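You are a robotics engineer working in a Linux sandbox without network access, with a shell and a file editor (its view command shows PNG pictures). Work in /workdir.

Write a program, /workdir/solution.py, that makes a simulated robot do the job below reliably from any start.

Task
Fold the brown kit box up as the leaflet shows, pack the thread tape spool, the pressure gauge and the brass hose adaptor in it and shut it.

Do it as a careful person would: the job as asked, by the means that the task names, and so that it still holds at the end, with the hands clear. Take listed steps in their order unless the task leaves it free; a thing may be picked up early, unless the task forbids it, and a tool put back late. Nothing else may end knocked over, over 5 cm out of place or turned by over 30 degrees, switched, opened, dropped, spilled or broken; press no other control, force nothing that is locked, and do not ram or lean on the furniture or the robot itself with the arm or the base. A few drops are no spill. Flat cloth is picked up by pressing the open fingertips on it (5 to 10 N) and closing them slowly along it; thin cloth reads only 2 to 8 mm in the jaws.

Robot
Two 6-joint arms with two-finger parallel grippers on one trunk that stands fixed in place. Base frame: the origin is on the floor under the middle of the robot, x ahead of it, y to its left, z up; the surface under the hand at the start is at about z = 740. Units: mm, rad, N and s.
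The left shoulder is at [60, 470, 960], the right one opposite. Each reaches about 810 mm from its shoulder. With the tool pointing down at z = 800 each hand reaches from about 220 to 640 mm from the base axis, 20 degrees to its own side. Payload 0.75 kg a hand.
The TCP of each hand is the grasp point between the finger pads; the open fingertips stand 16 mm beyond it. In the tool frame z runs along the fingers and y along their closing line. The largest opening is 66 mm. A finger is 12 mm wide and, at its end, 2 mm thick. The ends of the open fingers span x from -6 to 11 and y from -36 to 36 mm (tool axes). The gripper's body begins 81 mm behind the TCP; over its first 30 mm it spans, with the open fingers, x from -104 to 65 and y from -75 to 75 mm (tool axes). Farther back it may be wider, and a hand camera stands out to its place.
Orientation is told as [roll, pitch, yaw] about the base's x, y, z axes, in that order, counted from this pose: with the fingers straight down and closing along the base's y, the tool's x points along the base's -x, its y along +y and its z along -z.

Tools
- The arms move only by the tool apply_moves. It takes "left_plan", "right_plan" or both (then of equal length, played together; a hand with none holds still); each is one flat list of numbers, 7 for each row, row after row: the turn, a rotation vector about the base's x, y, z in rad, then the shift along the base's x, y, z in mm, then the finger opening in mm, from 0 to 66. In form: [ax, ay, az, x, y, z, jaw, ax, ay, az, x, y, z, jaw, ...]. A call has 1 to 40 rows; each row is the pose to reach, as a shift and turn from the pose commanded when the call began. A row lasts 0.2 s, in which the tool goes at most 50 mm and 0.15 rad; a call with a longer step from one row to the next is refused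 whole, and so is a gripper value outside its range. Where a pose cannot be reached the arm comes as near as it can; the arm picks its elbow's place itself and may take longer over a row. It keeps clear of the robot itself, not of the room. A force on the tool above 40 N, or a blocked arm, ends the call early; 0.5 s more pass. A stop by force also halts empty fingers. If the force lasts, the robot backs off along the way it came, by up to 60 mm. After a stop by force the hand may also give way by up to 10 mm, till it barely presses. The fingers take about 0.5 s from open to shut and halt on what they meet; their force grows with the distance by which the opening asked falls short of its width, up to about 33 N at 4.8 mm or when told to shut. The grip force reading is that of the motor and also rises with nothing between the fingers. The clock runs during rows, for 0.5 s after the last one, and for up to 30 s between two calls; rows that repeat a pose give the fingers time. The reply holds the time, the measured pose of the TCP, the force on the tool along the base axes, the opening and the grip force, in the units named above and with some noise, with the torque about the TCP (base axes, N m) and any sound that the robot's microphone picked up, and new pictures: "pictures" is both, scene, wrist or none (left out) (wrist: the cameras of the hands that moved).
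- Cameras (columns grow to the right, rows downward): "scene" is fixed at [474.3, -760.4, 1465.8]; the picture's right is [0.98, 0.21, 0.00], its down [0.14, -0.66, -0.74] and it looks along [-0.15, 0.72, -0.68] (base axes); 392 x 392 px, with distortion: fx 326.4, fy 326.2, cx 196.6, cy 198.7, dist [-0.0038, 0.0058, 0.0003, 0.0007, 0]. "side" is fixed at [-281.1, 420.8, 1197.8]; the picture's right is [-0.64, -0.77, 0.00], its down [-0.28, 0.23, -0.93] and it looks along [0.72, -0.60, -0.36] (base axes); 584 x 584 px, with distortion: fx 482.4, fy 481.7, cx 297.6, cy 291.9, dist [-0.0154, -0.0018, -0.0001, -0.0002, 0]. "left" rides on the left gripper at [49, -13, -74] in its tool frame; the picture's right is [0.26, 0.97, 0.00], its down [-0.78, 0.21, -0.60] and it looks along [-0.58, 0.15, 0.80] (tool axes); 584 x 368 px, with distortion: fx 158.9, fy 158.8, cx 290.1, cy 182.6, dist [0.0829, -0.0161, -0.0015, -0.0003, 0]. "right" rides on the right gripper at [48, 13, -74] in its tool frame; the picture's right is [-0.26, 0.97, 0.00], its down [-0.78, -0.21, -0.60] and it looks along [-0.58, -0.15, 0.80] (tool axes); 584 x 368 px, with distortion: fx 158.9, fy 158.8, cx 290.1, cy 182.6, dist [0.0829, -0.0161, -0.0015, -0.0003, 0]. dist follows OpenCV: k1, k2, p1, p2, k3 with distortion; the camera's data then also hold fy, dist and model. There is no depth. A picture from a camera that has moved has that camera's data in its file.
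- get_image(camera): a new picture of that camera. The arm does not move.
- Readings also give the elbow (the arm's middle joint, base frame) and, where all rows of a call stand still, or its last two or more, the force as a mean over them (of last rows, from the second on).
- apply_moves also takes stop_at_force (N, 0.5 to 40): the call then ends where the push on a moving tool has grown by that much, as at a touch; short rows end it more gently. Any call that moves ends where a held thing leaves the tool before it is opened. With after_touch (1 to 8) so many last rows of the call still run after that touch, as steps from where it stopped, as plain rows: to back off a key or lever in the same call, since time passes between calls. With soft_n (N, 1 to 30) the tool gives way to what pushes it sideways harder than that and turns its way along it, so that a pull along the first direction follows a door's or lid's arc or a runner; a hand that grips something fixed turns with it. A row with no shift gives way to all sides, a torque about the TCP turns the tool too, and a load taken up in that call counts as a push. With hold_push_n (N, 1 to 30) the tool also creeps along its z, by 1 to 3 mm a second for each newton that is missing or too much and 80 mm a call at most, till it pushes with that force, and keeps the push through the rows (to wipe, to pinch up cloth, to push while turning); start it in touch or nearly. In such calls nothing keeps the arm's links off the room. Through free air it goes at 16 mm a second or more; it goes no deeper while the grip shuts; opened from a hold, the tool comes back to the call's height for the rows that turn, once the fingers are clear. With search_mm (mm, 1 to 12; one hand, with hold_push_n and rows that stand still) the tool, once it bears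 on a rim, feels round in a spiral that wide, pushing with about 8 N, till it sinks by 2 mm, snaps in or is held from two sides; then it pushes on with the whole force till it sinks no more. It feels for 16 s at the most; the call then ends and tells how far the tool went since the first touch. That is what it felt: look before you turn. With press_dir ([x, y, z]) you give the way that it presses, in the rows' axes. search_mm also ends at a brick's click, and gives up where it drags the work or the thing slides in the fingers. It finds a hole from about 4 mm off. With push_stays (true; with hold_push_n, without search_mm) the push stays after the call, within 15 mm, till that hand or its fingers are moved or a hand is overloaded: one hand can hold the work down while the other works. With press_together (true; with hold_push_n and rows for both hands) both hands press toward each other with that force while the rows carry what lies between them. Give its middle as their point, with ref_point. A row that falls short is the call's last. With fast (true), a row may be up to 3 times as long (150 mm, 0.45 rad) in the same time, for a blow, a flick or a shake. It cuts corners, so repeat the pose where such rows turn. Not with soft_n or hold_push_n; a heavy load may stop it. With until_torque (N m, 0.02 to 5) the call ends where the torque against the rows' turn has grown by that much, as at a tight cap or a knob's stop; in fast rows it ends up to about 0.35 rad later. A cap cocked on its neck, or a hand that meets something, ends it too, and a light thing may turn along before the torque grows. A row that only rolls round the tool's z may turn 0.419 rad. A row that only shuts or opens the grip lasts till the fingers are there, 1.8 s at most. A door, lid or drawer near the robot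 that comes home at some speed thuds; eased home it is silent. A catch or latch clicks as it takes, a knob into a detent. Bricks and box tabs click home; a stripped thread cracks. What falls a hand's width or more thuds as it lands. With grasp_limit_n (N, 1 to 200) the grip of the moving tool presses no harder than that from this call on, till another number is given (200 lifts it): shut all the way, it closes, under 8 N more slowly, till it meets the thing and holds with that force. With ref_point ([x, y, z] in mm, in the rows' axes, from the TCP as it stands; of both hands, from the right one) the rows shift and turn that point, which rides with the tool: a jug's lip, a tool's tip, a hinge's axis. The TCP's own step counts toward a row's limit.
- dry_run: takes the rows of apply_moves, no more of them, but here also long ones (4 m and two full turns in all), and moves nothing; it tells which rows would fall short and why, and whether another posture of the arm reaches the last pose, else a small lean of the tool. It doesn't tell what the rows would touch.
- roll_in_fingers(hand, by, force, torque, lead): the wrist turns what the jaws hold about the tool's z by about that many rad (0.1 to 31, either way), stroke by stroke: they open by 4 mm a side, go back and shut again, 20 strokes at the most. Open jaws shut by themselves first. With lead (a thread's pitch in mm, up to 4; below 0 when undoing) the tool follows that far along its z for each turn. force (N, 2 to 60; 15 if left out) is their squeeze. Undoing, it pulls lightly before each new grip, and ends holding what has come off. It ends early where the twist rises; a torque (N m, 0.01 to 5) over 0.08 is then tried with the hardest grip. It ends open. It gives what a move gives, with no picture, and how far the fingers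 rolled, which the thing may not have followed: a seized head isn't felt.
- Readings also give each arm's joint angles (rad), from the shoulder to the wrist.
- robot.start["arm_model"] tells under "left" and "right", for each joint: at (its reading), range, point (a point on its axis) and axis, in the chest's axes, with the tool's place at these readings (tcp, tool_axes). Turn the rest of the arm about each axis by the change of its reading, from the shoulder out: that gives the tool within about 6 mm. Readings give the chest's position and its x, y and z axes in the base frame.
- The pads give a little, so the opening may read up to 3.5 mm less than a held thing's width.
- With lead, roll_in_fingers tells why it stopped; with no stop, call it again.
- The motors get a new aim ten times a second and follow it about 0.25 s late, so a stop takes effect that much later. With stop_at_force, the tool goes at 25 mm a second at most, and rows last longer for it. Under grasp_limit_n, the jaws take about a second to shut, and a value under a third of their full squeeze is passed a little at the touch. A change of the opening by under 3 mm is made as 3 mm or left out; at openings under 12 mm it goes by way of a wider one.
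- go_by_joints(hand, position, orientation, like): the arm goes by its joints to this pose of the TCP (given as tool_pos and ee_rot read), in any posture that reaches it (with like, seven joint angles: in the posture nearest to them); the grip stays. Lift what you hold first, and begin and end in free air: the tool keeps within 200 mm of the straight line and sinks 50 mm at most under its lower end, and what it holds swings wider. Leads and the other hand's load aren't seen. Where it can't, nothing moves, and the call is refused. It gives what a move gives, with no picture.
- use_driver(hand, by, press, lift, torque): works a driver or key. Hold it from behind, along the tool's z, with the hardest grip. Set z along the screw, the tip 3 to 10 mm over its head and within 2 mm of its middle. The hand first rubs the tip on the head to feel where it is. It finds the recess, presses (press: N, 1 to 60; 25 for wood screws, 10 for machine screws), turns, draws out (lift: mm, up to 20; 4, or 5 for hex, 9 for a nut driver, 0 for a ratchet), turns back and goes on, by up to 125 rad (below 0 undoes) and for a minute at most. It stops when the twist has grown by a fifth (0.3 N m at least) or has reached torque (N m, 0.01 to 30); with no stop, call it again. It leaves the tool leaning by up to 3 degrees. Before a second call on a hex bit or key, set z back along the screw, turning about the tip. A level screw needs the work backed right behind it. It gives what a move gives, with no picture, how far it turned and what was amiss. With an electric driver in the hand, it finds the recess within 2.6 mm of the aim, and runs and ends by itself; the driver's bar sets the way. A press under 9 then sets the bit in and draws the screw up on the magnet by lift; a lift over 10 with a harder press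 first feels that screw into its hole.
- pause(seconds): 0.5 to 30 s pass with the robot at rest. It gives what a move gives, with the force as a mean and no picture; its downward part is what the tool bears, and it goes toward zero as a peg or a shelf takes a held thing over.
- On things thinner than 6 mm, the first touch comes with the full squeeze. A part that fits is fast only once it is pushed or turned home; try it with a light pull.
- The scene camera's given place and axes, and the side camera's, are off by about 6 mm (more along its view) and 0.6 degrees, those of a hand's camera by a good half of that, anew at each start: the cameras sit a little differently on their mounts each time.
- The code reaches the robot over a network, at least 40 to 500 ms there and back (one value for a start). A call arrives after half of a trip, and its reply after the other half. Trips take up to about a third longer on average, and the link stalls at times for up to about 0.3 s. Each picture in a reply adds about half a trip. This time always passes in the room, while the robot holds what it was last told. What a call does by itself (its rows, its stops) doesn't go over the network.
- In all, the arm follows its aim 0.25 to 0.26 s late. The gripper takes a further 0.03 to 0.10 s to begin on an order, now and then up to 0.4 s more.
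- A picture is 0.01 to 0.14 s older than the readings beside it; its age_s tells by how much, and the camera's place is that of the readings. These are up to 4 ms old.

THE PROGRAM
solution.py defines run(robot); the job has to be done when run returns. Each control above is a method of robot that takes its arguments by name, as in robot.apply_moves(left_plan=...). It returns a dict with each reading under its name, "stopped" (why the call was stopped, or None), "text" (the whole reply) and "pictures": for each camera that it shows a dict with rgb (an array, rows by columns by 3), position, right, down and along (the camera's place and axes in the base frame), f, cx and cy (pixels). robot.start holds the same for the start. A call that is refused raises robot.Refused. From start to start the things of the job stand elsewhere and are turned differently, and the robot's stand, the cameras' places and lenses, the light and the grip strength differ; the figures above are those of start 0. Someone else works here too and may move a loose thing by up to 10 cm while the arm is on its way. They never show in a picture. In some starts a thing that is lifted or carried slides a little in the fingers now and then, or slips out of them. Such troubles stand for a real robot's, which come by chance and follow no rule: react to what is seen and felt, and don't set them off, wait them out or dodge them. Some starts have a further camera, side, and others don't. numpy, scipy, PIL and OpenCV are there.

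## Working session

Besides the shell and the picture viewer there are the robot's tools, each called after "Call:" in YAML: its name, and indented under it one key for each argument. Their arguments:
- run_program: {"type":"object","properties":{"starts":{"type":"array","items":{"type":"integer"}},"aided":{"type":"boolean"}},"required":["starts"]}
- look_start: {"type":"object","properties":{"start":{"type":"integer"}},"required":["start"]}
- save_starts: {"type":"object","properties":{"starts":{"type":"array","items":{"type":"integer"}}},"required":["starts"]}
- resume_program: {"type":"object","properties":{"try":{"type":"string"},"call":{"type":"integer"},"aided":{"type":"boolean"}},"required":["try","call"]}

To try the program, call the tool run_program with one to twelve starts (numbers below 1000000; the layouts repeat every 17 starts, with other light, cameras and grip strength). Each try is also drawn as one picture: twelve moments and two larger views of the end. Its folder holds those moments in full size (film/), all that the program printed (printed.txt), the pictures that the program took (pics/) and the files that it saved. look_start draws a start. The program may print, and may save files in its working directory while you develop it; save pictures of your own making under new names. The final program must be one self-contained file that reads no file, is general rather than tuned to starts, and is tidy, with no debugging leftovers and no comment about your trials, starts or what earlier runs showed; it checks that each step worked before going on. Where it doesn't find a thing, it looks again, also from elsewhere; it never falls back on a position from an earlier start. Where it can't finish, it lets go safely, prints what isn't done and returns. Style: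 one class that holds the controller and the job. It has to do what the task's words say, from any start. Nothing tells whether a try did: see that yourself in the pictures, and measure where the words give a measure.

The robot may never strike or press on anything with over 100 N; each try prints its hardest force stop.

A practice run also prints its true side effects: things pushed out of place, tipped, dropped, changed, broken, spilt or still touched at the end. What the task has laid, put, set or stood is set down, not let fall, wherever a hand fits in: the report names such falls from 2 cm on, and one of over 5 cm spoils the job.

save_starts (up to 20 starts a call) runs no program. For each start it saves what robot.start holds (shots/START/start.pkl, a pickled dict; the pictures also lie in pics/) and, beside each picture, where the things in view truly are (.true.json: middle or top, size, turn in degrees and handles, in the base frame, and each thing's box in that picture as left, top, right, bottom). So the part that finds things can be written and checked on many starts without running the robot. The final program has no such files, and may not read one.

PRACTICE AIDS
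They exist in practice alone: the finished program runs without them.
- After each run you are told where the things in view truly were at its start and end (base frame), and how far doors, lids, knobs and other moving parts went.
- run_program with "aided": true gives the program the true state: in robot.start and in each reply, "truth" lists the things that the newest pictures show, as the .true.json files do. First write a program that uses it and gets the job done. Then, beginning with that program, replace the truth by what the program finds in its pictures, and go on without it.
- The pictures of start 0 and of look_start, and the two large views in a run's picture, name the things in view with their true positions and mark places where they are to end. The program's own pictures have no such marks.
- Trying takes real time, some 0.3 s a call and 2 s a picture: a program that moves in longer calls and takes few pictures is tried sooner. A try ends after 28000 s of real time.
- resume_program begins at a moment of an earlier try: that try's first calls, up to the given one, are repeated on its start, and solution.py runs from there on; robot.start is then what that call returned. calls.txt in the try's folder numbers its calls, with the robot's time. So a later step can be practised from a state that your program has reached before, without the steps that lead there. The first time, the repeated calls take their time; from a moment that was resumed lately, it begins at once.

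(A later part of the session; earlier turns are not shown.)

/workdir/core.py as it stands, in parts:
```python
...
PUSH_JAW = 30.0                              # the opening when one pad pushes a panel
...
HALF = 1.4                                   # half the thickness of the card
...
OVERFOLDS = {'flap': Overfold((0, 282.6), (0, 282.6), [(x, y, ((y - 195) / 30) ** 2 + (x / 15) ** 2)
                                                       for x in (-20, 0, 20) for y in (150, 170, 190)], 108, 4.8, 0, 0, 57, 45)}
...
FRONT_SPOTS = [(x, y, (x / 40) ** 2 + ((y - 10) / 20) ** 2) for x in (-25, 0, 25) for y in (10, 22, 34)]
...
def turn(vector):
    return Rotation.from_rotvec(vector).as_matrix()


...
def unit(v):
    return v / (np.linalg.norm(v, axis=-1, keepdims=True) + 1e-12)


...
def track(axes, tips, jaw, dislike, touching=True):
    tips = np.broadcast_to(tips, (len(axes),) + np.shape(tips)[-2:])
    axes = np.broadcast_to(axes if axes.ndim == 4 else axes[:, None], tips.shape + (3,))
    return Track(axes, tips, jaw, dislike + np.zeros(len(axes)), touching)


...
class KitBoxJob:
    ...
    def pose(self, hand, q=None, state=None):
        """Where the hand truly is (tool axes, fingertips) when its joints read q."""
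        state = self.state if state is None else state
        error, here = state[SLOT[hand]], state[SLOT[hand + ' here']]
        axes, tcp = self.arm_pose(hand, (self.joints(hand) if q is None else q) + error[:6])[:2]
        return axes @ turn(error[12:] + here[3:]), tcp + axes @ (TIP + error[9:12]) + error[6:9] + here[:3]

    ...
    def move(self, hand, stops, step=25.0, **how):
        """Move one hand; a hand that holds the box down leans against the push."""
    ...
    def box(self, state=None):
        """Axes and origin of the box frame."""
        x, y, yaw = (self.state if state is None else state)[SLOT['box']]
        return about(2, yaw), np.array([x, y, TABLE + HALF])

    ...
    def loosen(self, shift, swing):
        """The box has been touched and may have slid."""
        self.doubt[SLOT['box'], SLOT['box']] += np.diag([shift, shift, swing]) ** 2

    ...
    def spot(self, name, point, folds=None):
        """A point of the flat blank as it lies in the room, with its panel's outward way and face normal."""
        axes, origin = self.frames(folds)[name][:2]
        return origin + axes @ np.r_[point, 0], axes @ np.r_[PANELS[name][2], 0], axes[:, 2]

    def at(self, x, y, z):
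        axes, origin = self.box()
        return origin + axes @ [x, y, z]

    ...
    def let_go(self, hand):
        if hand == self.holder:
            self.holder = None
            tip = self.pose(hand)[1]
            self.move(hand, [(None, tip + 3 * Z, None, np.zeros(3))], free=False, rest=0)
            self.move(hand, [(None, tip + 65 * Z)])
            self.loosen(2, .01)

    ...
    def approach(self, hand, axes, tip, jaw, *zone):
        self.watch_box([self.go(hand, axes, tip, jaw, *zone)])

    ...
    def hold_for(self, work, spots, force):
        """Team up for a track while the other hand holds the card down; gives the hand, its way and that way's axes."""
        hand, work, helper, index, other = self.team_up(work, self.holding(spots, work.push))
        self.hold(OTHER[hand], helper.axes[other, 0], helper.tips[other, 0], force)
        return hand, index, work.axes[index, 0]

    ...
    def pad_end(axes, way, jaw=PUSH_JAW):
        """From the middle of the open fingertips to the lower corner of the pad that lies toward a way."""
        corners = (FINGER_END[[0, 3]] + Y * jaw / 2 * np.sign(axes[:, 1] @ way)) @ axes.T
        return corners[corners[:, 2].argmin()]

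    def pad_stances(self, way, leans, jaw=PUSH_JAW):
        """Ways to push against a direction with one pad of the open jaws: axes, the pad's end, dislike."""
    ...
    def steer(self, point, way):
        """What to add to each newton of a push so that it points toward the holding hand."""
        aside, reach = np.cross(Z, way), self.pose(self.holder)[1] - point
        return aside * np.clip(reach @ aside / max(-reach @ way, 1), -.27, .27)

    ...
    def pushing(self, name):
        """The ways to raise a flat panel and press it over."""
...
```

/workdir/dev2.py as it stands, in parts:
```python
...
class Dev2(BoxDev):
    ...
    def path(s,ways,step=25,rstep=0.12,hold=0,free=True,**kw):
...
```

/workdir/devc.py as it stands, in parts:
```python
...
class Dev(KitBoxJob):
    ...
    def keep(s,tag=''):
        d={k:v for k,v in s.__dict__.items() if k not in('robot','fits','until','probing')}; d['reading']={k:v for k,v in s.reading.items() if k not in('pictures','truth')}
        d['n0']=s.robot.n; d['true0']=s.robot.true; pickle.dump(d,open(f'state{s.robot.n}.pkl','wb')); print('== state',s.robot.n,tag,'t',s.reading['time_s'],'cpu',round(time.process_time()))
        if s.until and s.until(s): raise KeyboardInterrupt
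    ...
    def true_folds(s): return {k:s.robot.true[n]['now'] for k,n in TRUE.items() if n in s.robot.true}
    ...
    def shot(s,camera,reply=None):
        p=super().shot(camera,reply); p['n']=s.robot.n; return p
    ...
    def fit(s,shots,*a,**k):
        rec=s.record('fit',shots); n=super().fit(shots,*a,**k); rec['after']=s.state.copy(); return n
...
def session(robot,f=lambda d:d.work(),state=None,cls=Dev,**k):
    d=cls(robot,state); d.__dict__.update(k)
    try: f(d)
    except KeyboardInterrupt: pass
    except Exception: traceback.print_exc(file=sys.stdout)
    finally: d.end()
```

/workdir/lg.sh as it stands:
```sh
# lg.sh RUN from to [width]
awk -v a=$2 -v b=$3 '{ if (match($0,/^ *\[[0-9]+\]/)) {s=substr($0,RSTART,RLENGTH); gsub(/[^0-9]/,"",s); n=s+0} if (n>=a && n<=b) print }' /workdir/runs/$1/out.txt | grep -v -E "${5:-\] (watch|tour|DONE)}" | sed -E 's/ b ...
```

```bash
cd /workdir; sh lg.sh 054_start3 76 138 200 '\] (watch|tour|DONE|part|search)' | head -30; sh lg.sh 054_start3 280 307 220 '\] (watch|tour|DONE|part|search)'
```

```text
[81] at edge r tip (-117.2 29.4 0.5) miss (0.8 -0.4 -0.3) F (-12.6 -1.1 1.5) jaw 31.5 (1.2 0.8 0.7) {}
[83] lifted r tip (-100 29.7 38) miss (4 -0.2 0.4) F (-11.3 0.3 1.4) jaw 29.8 (2.2 0.8 0.7) {}
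[84] measure side- 0 41 32 0
[84] rest r tip (-128.5 30.8 46.7) miss (1.7 1.7 1) F (10.5 0 -1.9) jaw 29.8 (1.4 0.2 0.6) {}
[87] at edge r tip (-116.7 29.8 -0.2) miss (1.3 -0.1 -1) F (-14.9 -0.2 3.5) jaw 31.2 (1.4 0.2 0.6) {}
[89] lifted r tip (-101.7 28.7 36.6) miss (2.2 -1.2 -1) F (-10.2 0.8 1) jaw 29.8 (1.4 0.2 0.6) {}
[90] measure side- 0 39.5 30.5 0.1
[90] rest r tip (-130.8 30.2 45.4) miss (-0.3 0.1 -0.2) F (11.1 0.3 -3.5) jaw 29.8 (1.2 0.8 0.7) {}
[93] at edge r tip (-117 29 -0.6) miss (1 -0.8 -1.4) F (-16.2 1.2 4.8) jaw 31 (1.2 0.8 0.7) {}
[95] lifted r tip (-100.8 28.2 36.4) miss (3.2 -1.7 -1.1) F (-11.5 -0.7 1.9) jaw 29.8 (1.2 0.8 0.7) {side-:[4.2 -2]}
[96] measure side- 0 42 31.4 4.2
[96] rest r tip (-131.5 30.7 46) miss (-0.6 0.7 0.6) F (10.6 0.7 -2.8) jaw 29.8 (1.4 0.6 0.7) {}
[98] AGAIN fold the side-
[98] team 0.3 right [7 3347]
[105] at edge r tip (-116.6 27.5 -0.3) miss (1.4 -2.4 -1.1) F (-10.6 -1.7 2.6) jaw 31.5 (1.2 1.1 0.9) {}
[107] lifted r tip (-103.9 27.3 33.2) miss (0.1 -2.6 -4.4) F (-14.2 -0.9 0) jaw 30.8 (1.2 1.1 0.9) {side-:[43.8 3.9]}
[108] rest r tip (-130.3 29.1 46.2) miss (0.8 -1 0.4) F (9.7 -0.3 -3.1) jaw 29.8 (1.6 0.9 0.8) {side-:[18.2 17.9]}
[111] pressed r tip (-36.5 -14.5 31.1) miss (-0.4 0.7 2.9) F (0.3 0.2 9.1) jaw 30 (1.6 0.9 0.8) {side-:[144.9 17.9] front ear-:[-23.1 0] back ear-:[-23 0]}
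[113] dwelt r tip (-36.5 -14.5 30.3) miss (-0.4 0.6 2.2) F (-0.7 1 8.6) jaw 29.6 (1.6 0.9 0.8) {front ear-:[-26.8 0] back ear-:[-26.8 0]}
[120] measure side- 85 39.5 39.5 86.5
[120] inspected side- l tip (-6.1 8.4 213.6) miss (-0.8 -0.1 2) F (-0.7 1.9 -4) jaw 0 (3.2 2.1 0.8) {side-:[86.5 83.8] front ear-:[-12.5 -12.9] back ear-:[-12.5 -8.1]}
[120] AGAIN fold the side-
[120] team 0.6 right [6 3413]
[129] pressed r tip (-37.4 -14.1 28.8) miss (-1.7 1.1 1.4) F (0.8 -0.6 10.4) jaw 29.8 (2.4 1.5 0.7) {side-:[146.9 84.1] front ear-:[-28 -11.3] back ear-:[-28 -10]}
[131] dwelt r tip (-37.5 -14.3 28.6) miss (-1.9 0.9 1.2) F (-1.2 1 9.7) jaw 29.4 (2.4 2.5 0.7) {}
[138] measure side- 85 24.5 24.5 87.8
[138] inspected side- l tip (-5 8.7 212) miss (-1.7 0.2 0.1) F (0.5 0.7 -4.4) jaw 0 (2.6 1.6 -0.1) {side-:[87.8 85.8] front ear-:[-14.6 -16.3] back ear-:[-14.5 -13.5]}
== state 138 fold the side- t 298.9 cpu 19
[138] team 2 left [6 2340]
[284] team 6.1 left [8 2181]
[284] place (482.6 63.4 3) [5.8 None] 861 201
[292] at edge l tip (-5.1 -158.6 6.8) miss (-0.3 0.9 -0.3) F (9.2 -11.6 7.3) jaw 31.2 (-1.2 0.8 -0.5) {side+:[91.9 93.8] back ear-:[81.2 87.7]}
[294] lifted l tip (3.2 -117.3 73.2) miss (8.1 18.5 -1.9) F (0.2 0.2 -4.6) jaw 30 (-1.2 0.8 0.5) {}
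[295] measure front 0 7.5 7.5 0.1
[295] rest l tip (-4.3 -171.4 51.7) miss (1.4 0.2 -1.4) F (-1.1 1.6 2.5) jaw 30 (-2.1 1.8 0.4) {}
[298] at edge l tip (-5.4 -157.9 7.8) miss (-0.5 1.6 0.7) F (6.2 -11.4 9.5) jaw 30.8 (-2.1 1.8 0.4) {}
[300] lifted l tip (2.2 -117.1 74.3) miss (7.1 18.7 -0.8) F (0.4 -0.5 -4.3) jaw 30 (-2.1 1.8 0.4) {}
[301] measure front 0 7.5 7.5 0.1
[301] rest l tip (-4.2 -173.1 53.6) miss (-0.5 0 1.4) F (-2 1.8 3.3) jaw 30 (-0.9 1.1 0.4) {}
[304] at edge l tip (-6.8 -158.6 7.5) miss (-1.9 0.9 0.4) F (5.6 -11.9 12.4) jaw 30.4 (-0.9 1.1 0.4) {}
[305] measure front 0 6.5 6.5 0.1
[305] rest l tip (-5.3 -170.7 51.2) miss (0.4 1.9 -1) F (-6 1.3 -4.4) jaw 30 (-1.6 1 0.4) {}
[307] AGAIN lock the front wall
[307] team 5.5 left [8 2181]
[307] place (486.4 64 3) [5.2 None] 843 182
```

```bash
cd /workdir
cat > solution.py <<'EOF'
import sys; sys.path.insert(0,'/workdir')
from devc import *
def trial(d,hand,name,edge,hinge,axes,push,press,unload,step,crease,top):
    way=d.spot(name,edge,{hinge:0})[1]; end=d.pad_end(axes,way); start=d.spot(name,edge,{hinge:0})[0]
    aside=d.steer(start,way); outside=start+way*7-Z*HALF-end
    d.move(hand,[(axes,outside+30*Z,PUSH_JAW)],pictures='wrist'); d.loosen(1,.005); d.fit([d.shot(hand,d.reading)])
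    start=d.spot(name,edge,{hinge:0})[0]; outside=start+way*7-Z*HALF-end
    d.move(hand,[(None,outside+7*Z)])
    d.move(hand,[(None,outside,None,-press*Z),(None,outside-way*7),(None,None,None,push*(aside-way)-.7*press*Z)]+[(None,None,None,push*(aside-way))]*unload,4,free=False)
    j0=d.reading[hand+'_opening']; stops=[]
    for a in np.linspace(0,top,int(round(9/step))+1)[1:]:
        p,out,face=d.spot(name,edge,{hinge:a}); stops.append((None,p-face*HALF-end,None,push*(aside-out)+face*crease*min(1,a/top)))
    d.move(hand,stops,20,free=False,pictures='wrist',rest=0)
    r=f"{d.true_folds().get(hinge,-99):.0f}({j0-30:.1f},{d.reading[hand+'_opening']-30:.1f})"
    d.move(hand,[(None,stops[-1][1]+way*10+5*Z,None,np.zeros(3))],10,free=False,rest=0)
    return r
def series(d,name,edge,hinge,work,spots,crease,top):
    hand,_,axes=d.hold_for(work,spots,22); way=d.spot(name,edge,{hinge:0})[1]
    d.approach(hand,axes,d.spot(name,edge)[0]+way*12+30*Z-d.pad_end(axes,way),PUSH_JAW)
    rad=unit((d.spot(name,edge)[0]-d.shoulder[hand])*[1,1,0]); print(name,hand,'radial',round(-way@rad,2),'axes z',axes[:,2]@np.array([-way,np.cross(Z,-way)]).T*57)
    hingeaxis=np.cross(Z,way); lean0=np.degrees(np.arcsin(abs(axes[:,1][2])))
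    for lean in (-4,4,12,22):
        A=turn(hingeaxis*np.radians(lean-lean0))@axes; out=[]
        for push,press,unload,step in ((13,5,0,4.5),(13,5,1,4.5),(13,5,0,1.5),(18,5,0,4.5),(9,3,1,4.5),(13,2,0,9)):
            try: out.append(trial(d,hand,name,edge,hinge,A,push,press,unload,step,crease,top))
            except RuntimeError as e: out.append('ERR'); d.move(hand,[(None,d.pose(hand)[1]+way*15+30*Z,None,np.zeros(3))])
        print('  lean',lean,round(np.degrees(np.arcsin(-A[:,2]@way))),*out)
    d.move(hand,[(None,d.pose(hand)[1]+50*Z)]); d.let_go(d.holder)
def job(d):
    d.note=lambda *a:None
    F=OVERFOLDS['side-']; series(d,'side-',F.edge,'side-',d.pushing('side-'),F.spots,3.8,10); d.keep()
    way=-d.box()[0][:,1]; axes,ends,dis=d.pad_stances(way,(8,)); tips=np.array([d.at(0,-182,0),d.at(0,-182,50)])
    series(d,'inner',(0,-171.9),'front',track(axes,tips-ends[:,None],30,dis)._replace(push=-13*way),FRONT_SPOTS,2,6)
def run(robot): session(robot,job,'/workdir/runs/054_start3/state17.pkl')
EOF
cat mock.txt
```

```text
4 62s sim 843s  [sp r 561,-200] [ad r 621,-259] >l(454,91,25) side-:1.1 >l(392,60,40) side+:2.1 be+:0.6 fe-:0.8 >l(423,60,40) be-:0.9 >l(485,122,85) fe+:1.1 [sp r 380,0] [ga r 682,-220] [sp l 380,380] >l(516,-2,10) front wall:6.1 >r(547,-95,40) wing-:1.5 wing+:1.9 >r(485,-33,40) flap:4.0 [ad r 561,-199] again >r(485,-64,-50) adaptor:0.1 >r(423,-2,-50) spool:0.2 [ga r 542,-160] again >l(454,-2,-95) gauge:2.8 >l(423,91,-155) lid:0.9
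5 96s sim 659s  side+:1.1 [ga r 540,-400] >l(392,60,213) side-:1.1 fe-:0.5 be+:0.7 >l(423,91,153) fe+:1.0 >l(392,-2,153) be-:0.5 >l(454,29,183) front wall:5.6 >l(454,60,153) wing-:1.1 >l(485,153,168) wing+:2.5 flap:5.1 >l(392,-33,198) adaptor:0.2 spool:1.3 gauge:0.6 lid:1.0
While trying to fold the front ear+: there is no place for the gauge.
6 7s sim 147s  >l(392,153,38) side+:0.7 side-:1.8 be+:0.8 FAILED 
7 117s sim 675s  side+:0.9 >l(392,122,199) side-:1.1 fe-:0.5 >l(392,60,214) be+:2.0 >l(423,91,154) fe+:1.0 >l(392,60,139) be-:1.1 >l(423,60,184) front wall:5.7 >l(485,91,154) wing-:1.1 >l(485,153,169) wing+:2.6 flap:5.1 >l(392,-33,184) adaptor:0.2 spool:0.5 gauge:0.3 lid:0.5
8 94s sim 660s  side+:1.2 >l(454,60,26) side-:1.0 be+:0.8 fe-:1.1 be-:1.5 >l(361,-2,-4) fe+:0.6 [ga r 540,-420] [ad r 440,-480] >r(423,-33,-4) front wall:5.9 >l(423,-33,11) wing+:1.5 >r(454,-157,11) wing-:3.0 flap:5.1 adaptor:0.2 spool:0.2 gauge:0.3 lid:0.9
9 71s sim 628s  side-:1.5 >l(423,-33,-35) side+:2.0 fe+:0.6 fe-:0.8 be-:0.9 >l(392,60,-5) be+:0.6 >r(485,-2,10) front wall:5.9 >r(485,-64,25) wing+:1.2 >r(423,-126,-5) wing-:1.6 flap:5.1 adaptor:0.2 spool:0.2 gauge:2.1 lid:0.4
10 72s sim 781s  side+:2.8 [ad r 602,-278] [ga r 540,-179] >l(423,91,26) side-:1.1 be+:0.6 fe-:1.4 be-:1.7 >l(330,184,-4) fe+:3.3 [ga r 360,-40] [ga l 321,600] >l(485,-33,11) front wall:5.8 >r(485,-64,26) wing+:1.0 >r(547,-126,26) wing-:2.7 >r(485,-64,41) flap:4.8 >r(454,-64,41) adaptor:0.5 [sp l 461,220] again >r(392,29,26) spool:0.2 gauge:0.7 >r(392,29,11) lid:0.6
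11 64s sim 636s  side+:2.6 [ad r 580,-260] >l(423,91,35) side-:1.0 be+:0.7 be-:1.1 fe-:1.3 >l(330,91,-25) fe+:1.3 >l(454,-33,5) front wall:5.9 >r(454,-95,20) wing+:1.2 >r(454,-95,5) wing-:2.7 flap:4.5 adaptor:0.2 [sp l 621,99] again [sp l 621,99] again [sp l 621,99] again [sp l 621,99] again [sp l 621,99] again [sp l 621,99] again FAILED could not pack the spool
12 68s sim 691s  >l(454,29,-24) side-:1.8 [sp r 560,-360] [ad r 400,-380] >l(423,-95,-9) side+:2.1 fe+:0.6 be-:1.3 >l(454,91,6) be+:0.6 >r(485,-2,21) fe-:0.5 >r(454,-33,6) front wall:5.7 >r(547,-64,36) wing+:1.0 wing-:3.3 flap:5.0 >r(485,-126,21) adaptor:0.1 spool:0.2 >r(454,-126,-9) gauge:2.1 lid:0.9
While trying to fold the side-: there is no place for the gauge.
13 4s sim 24s  [ad r 600,-300] FAILED 
14 65s sim 643s  side-:0.6 >l(423,-2,-52) side+:2.0 fe-:1.1 be-:1.4 fe+:2.0 >l(392,60,-7) be+:1.0 >r(485,-2,8) front wall:5.8 >r(485,-64,23) wing+:1.2 >r(423,-126,-7) wing-:1.9 flap:5.3 adaptor:0.2 spool:0.2 [ga r 359,-298] again gauge:0.6 lid:0.4
15 86s sim 660s  side-:1.5 >r(485,60,85) side+:1.7 >l(485,122,85) fe+:1.1 >l(454,91,40) be+:0.6 be-:0.8 >l(423,29,40) fe-:0.8 >l(454,-33,-5) front wall:5.6 >r(485,-95,25) wing-:1.6 wing+:1.9 >r(454,-95,25) flap:4.3 adaptor:0.2 spool:0.2 [ga r 319,-281] again >r(423,-95,-5) gauge:0.4 lid:0.4
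While trying to pack the adaptor: there is no place for the adaptor.
16 80s sim 484s  side+:2.7 >l(423,91,35) side-:0.8 be+:0.7 be-:1.1 fe-:1.3 >l(330,29,-10) fe+:0.6 >r(454,-33,5) front wall:5.8 >r(454,-64,20) wing+:1.1 >r(454,-157,5) wing-:2.5 flap:5.2 FAILED 
```

Call:
resume_program:
  try: "054_start3"
  call: 17
  aided: true

```text
start 3: the program ran to its end; ended at 372 s after 183 calls; force stops 0; side effects: none; picture: runs/055_start3/film.png
truly, at the start (base frame, mm): brown kit box middle [322.0, 303.0, 741.0], turned 63.0 degrees; thread tape spool middle [540.0, 185.0, 749.0], turned -106.0 degrees; brown kit box inside top [320.0, 304.0, 743.0], turned 63.0 degrees; pressure gauge middle [512.0, -57.0, 750.0], turned 97.0 degrees; brass hose adaptor middle [324.0, -6.0, 751.0], turned -124.0 degrees; brown kit box right side middle [370.0, 398.0, 741.0], turned to -0.0 degrees (shut 90.0, open 0.0); brown kit box front wall middle [404.0, 261.0, 741.0], turned to -0.0 degrees (shut 90.0, open 0.0); brown kit box back wall middle [239.0, 344.0, 741.0], turned to -0.0 degrees (shut 90.0, open 0.0); brown kit box right front ear middle [452.0, 357.0, 741.0], turned to -0.0 degrees (shut 90.0, open 0.0); brown kit box right back ear middle [288.0, 440.0, 741.0], turned to 0.0 degrees (shut 90.0, open 0.0); brown kit box left front ear middle [356.0, 166.0, 741.0], turned to -0.0 degrees (shut 90.0, open 0.0); brown kit box wall top middle [430.0, 248.0, 741.0], turned to -0.0 degrees (shut 90.0, open 0.0); brown kit box left side middle [273.0, 207.0, 741.0], turned to -0.0 degrees (shut 90.0, open 0.0); brown kit box inner wall middle [455.0, 235.0, 741.0], turned to -0.0 degrees (shut 90.0, open 0.0); brown kit box left back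 ear middle [191.0, 248.0, 741.0], turned to 0.0 degrees (shut 90.0, open 0.0); leaflet middle [557.0, 517.0, 873.0], turned -39.0 degrees
truly, at the end (base frame, mm): brown kit box middle [413.0, 129.0, 742.0], turned 57.0 degrees; thread tape spool middle [439.0, -160.0, 749.0], turned -155.0 degrees; brown kit box inside top [411.0, 130.0, 743.0], turned 57.0 degrees; pressure gauge middle [593.0, -257.0, 750.0], turned 77.0 degrees; brass hose adaptor middle [503.0, -199.0, 751.0], turned -165.0 degrees; brown kit box left side middle [355.0, 39.0, 742.0], turned to 0.0 degrees (shut 90.0, open 0.0); brown kit box right side middle [470.0, 219.0, 742.0], turned to 0.3 degrees (shut 90.0, open 0.0); brown kit box right back ear middle [393.0, 268.0, 742.0], turned to 0.4 degrees (shut 90.0, open 0.0); brown kit box left back ear middle [278.0, 88.0, 742.0], turned to 0.2 degrees (shut 90.0, open 0.0); brown kit box back wall middle [335.0, 179.0, 742.0], turned to 0.0 degrees (shut 90.0, open 0.0); brown kit box left front ear middle [433.0, -11.0, 742.0], turned to 0.1 degrees (shut 90.0, open 0.0); brown kit box right front ear middle [548.0, 169.0, 742.0], turned to 0.0 degrees (shut 90.0, open 0.0); brown kit box front wall middle [490.0, 79.0, 742.0], turned to 0.0 degrees (shut 90.0, open 0.0); brown kit box right lid wing middle [311.0, 308.0, 742.0], turned to 0.0 degrees (shut 90.0, open 0.0); brown kit box lid middle [261.0, 226.0, 742.0], turned to -0.0 degrees (shut 90.0, open 0.0); brown kit box left lid wing middle [207.0, 146.0, 742.0], turned to 0.0 degrees (shut 90.0, open 0.0)
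truly, parts that move: brown kit box right side turns from 90 (shut) to 0 (open) degrees: -0 at the start, -0 to 0.3 on the way, 0.3 at the end; brown kit box front wall turns from 90 (shut) to 0 (open) degrees: -0 at the start, -0 to -0 on the way, 0 at the end; brown kit box back wall turns from 90 (shut) to 0 (open) degrees: -0 at the start, -0 to 0.3 on the way, 0 at the end; brown kit box right front ear turns from 90 (shut) to 0 (open) degrees: -0 at the start, -0 to 0.1 on the way, 0 at the end; brown kit box right back ear turns from 90 (shut) to 0 (open) degrees: 0 at the start, 0 to 0.4 on the way, 0.4 at the end; brown kit box left front ear turns from 90 (shut) to 0 (open) degrees: -0 at the start, -0 to 0.2 on the way, 0.1 at the end; brown kit box wall top turns from 90 (shut) to 0 (open) degrees: -0 at the start, -0 to -0 on the way, -0 at the end; brown kit box left side turns from 90 (shut) to 0 (open) degrees: -0 at the start, -0 to 12.3 on the way, 0 at the end
```

```bash
cd /workdir; cut -c1-220 runs/055_start3/out.txt
```

```text
side- right radial 1.0 axes z [12.6  8.9]
  lean -4 -4 0(-0.2,-0.2) -0(-0.2,-0.2) 0(-0.4,-0.2) -0(-0.2,-0.2) -0(-0.2,-0.2) 0(-0.2,-0.2)
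  lean 4 4 9(1.2,1.9) 9(1.7,2.1) 10(1.5,2.1) 9(2.1,2.9) 10(1.2,1.5) 1(1.5,0.0)
  lean 12 12 12(1.2,2.1) 9(1.5,1.9) 12(1.2,2.1) 10(1.9,2.7) -0(0.0,0.0) 8(1.5,2.3)
  lean 22 22 8(1.2,2.1) 0(2.1,0.0) 11(1.2,1.9) 8(1.9,2.7) 0(1.2,0.0) 6(1.7,2.3)
Traceback (most recent call last):
  File "/workdir/devc.py", line 65, in session
    try: f(d)
         ~^^^
  File "solution.py", line 31, in job
    F=OVERFOLDS['side-']; series(d,'side-',F.edge,'side-',d.pushing('side-'),F.spots,3.8,10); d.keep()
                                                                                              ~~~~~~^^
  File "/workdir/devc.py", line 37, in keep
    d['n0']=s.robot.n; d['true0']=s.robot.true; pickle.dump(d,open(f'state{s.robot.n}.pkl','wb')); print('== state',s.robot.n,tag,'t',s.reading['time_s'],'cpu',round(time.process_time()))
                                                ~~~~~~~~~~~^^^^^^^^^^^^^^^^^^^^^^^^^^^^^^^^^^^^^^
AttributeError: Can't get local object 'job.<locals>.<lambda>'
```

```bash
cd /workdir; ls; wc -l part_*.py; cat build.sh; cat devc.py
```

```text
__pycache__
an.py
an2.py
an3.py
an4.py
box.py
build.sh
cal.pkl
core.py
dev.py
dev2.py
dev3.py
devc.py
dry.py
ed.py
exp_lid.py
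fit0.py
fitfinger.py
geo.py
kin.py
lg.sh
mock.py
mock.txt
mount.py
old1
p1.py
part_head.py
part_job.py
part_motion.py
part_plan.py
part_vision.py
pics
runs
shots
show.py
solution.py
start0
t1.py
t2.py
t3.py
t4.py
tools.py
top.py
trial.py
v
v1.py
v2.py
   240 part_head.py
   829 part_job.py
   173 part_motion.py
   289 part_plan.py
   356 part_vision.py
  1887 total
cd /workdir; cat part_head.py part_motion.py part_vision.py part_plan.py part_job.py > core.py
import os
os.environ.setdefault('OMP_NUM_THREADS','1')
import sys, pickle, time, traceback
from core import *
np.set_printoptions(precision=1,suppress=True,linewidth=220)
TRUE={'front':'front wall','top':'wall top','inner':'inner wall','back':'back wall','lid':'lid','flap':'lid flap'}
for e,w in (('+','right'),('-','left')): TRUE.update({'side'+e:w+' side','front ear'+e:w+' front ear','back ear'+e:w+' back ear','wing'+e:w+' lid wing'})
N={'spool':'thread tape spool','gauge':'pressure gauge','adaptor':'brass hose adaptor'}
def brief(x):
    if isinstance(x,(float,np.floating)): return f'{x:.1f}'
    if isinstance(x,np.ndarray): return '('+' '.join(brief(float(v)) for v in x.ravel())+')'
    if isinstance(x,(tuple,list)): return '['+' '.join(map(brief,x))+']'
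    if isinstance(x,dict): return '{'+' '.join(f'{k}:{brief(v)}' for k,v in x.items())+'}'
    return str(x)
def deg(p): return np.r_[p[:2],np.degrees(p[2])]
class Tap:
    def __init__(s,robot): s.r=robot; s.n=0; s.log=[]; s.true={}; s.fresh=set(); s.start=robot.start; s.Refused=robot.Refused; s.take(robot.start)
    def take(s,o):
        if o.get('truth'): s.fresh=set()
        for t in o.get('truth') or []: n=t['name'].replace('brown kit box ',''); s.true[n]=t; s.fresh.add(n)
        for l in o.get('text','').split('\n'):
            if s.n and any(w in l for w in ('sound','click','hear','out of reach','thud')): print(f'   [{s.n}] !',l[:200])
        if o.get('stopped'): print(f'   [{s.n}] stopped',o['stopped'])
    def __getattr__(s,name):
        def f(**k):
            o=getattr(s.r,name)(**k); s.n+=1; s.take(o); return o
        return f
class Dev(KitBoxJob):
    probing=False; until=None
    def __init__(s,robot,state=None):
        sys.stdout=open('out.txt','w',buffering=1); tap=Tap(robot); s.fits=[]
        if state:
            s.__dict__.update(pickle.load(open(state,'rb'))); tap.n=s.n0; tap.true={**s.true0,**tap.true}; s.robot=tap; s.reading.update(robot.start); s.fits=[]
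        else: super().__init__(tap)
    def keep(s,tag=''):
        d={k:v for k,v in s.__dict__.items() if k not in('robot','fits','until','probing')}; d['reading']={k:v for k,v in s.reading.items() if k not in('pictures','truth')}
        d['n0']=s.robot.n; d['true0']=s.robot.true; pickle.dump(d,open(f'state{s.robot.n}.pkl','wb')); print('== state',s.robot.n,tag,'t',s.reading['time_s'],'cpu',round(time.process_time()))
        if s.until and s.until(s): raise KeyboardInterrupt
    def note(s,*a): print(f'[{s.robot.n}]',*map(brief,a))
    def true_folds(s): return {k:s.robot.true[n]['now'] for k,n in TRUE.items() if n in s.robot.true}
    def true_part(s,name):
        t=s.robot.true.get(N[name]); return t and np.array([*t['centre'][:2],np.radians(t['yaw']-90)])
    def true_box(s):
        b=s.robot.true.get('brown kit box'); return b and np.array([*b['centre'][:2],np.radians(b['yaw'])])
    def shot(s,camera,reply=None):
        p=super().shot(camera,reply); p['n']=s.robot.n; return p
    def record(s,kind,shots,**k):
        rec=dict(kind=kind,n=s.robot.n,shots=[{k:v for k,v in x.items() if k!='image'} for x in shots],state=s.state.copy(),doubt=s.doubt.copy(),looked=dict(s.looked_from),folds=s.true_folds(),fresh=set(s.robot.fresh),true={k:v for k,v in s.robot.true.items() if 'now' not in v},mount=s.mount,balance=dict(s.balance),**k)
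        s.fits.append(rec); return rec
    def fit(s,shots,*a,**k):
        rec=s.record('fit',shots); n=super().fit(shots,*a,**k); rec['after']=s.state.copy(); return n
    def spot_part(s,name,shots,middle,span):
        s.record('part',shots,args=(name,middle,span),edges=s.edges); return super().spot_part(name,shots,middle,span)
    def measure(s,shots,*a):
        s.record('measure',shots,args=a); return super().measure(shots,*a)
    def probe(s,h,tag,look=True):
        if look and s.probing: s.record('probe',[s.shot(h)],tag=tag)
        B,t=s.box(); tb=s.true_box(); own=s.folds(); tf=s.true_folds(); shown=getattr(s,'shown',{})
        f={k:(v,own[k]) for k,v in tf.items() if abs(v-shown.get(k,0))>2 or (not look and abs(v-own[k])>7)}; s.shown={**shown,**{k:v[0] for k,v in f.items()}}
        s.note(tag,h[0],'tip',(s.pose(h)[1]-t)@B,'miss',(s.pose(h)[1]-s.pose(h,s.aim[h])[1])@B,'F',np.array(s.reading[h+'_force'])@B,'jaw',s.reading[h+'_opening'],'box',deg(s.place()),'' if tb is None else deg(np.r_[(s.place()-tb)[:2],wrap((s.place()-tb)[2])]),f)
    def end(s):
        pickle.dump(s.fits,open('fits.pkl','wb')); sys.stdout.flush()
def session(robot,f=lambda d:d.work(),state=None,cls=Dev,**k):
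    d=cls(robot,state); d.__dict__.update(k)
    try: f(d)
    except KeyboardInterrupt: pass
    except Exception: traceback.print_exc(file=sys.stdout)
    finally: d.end()
```

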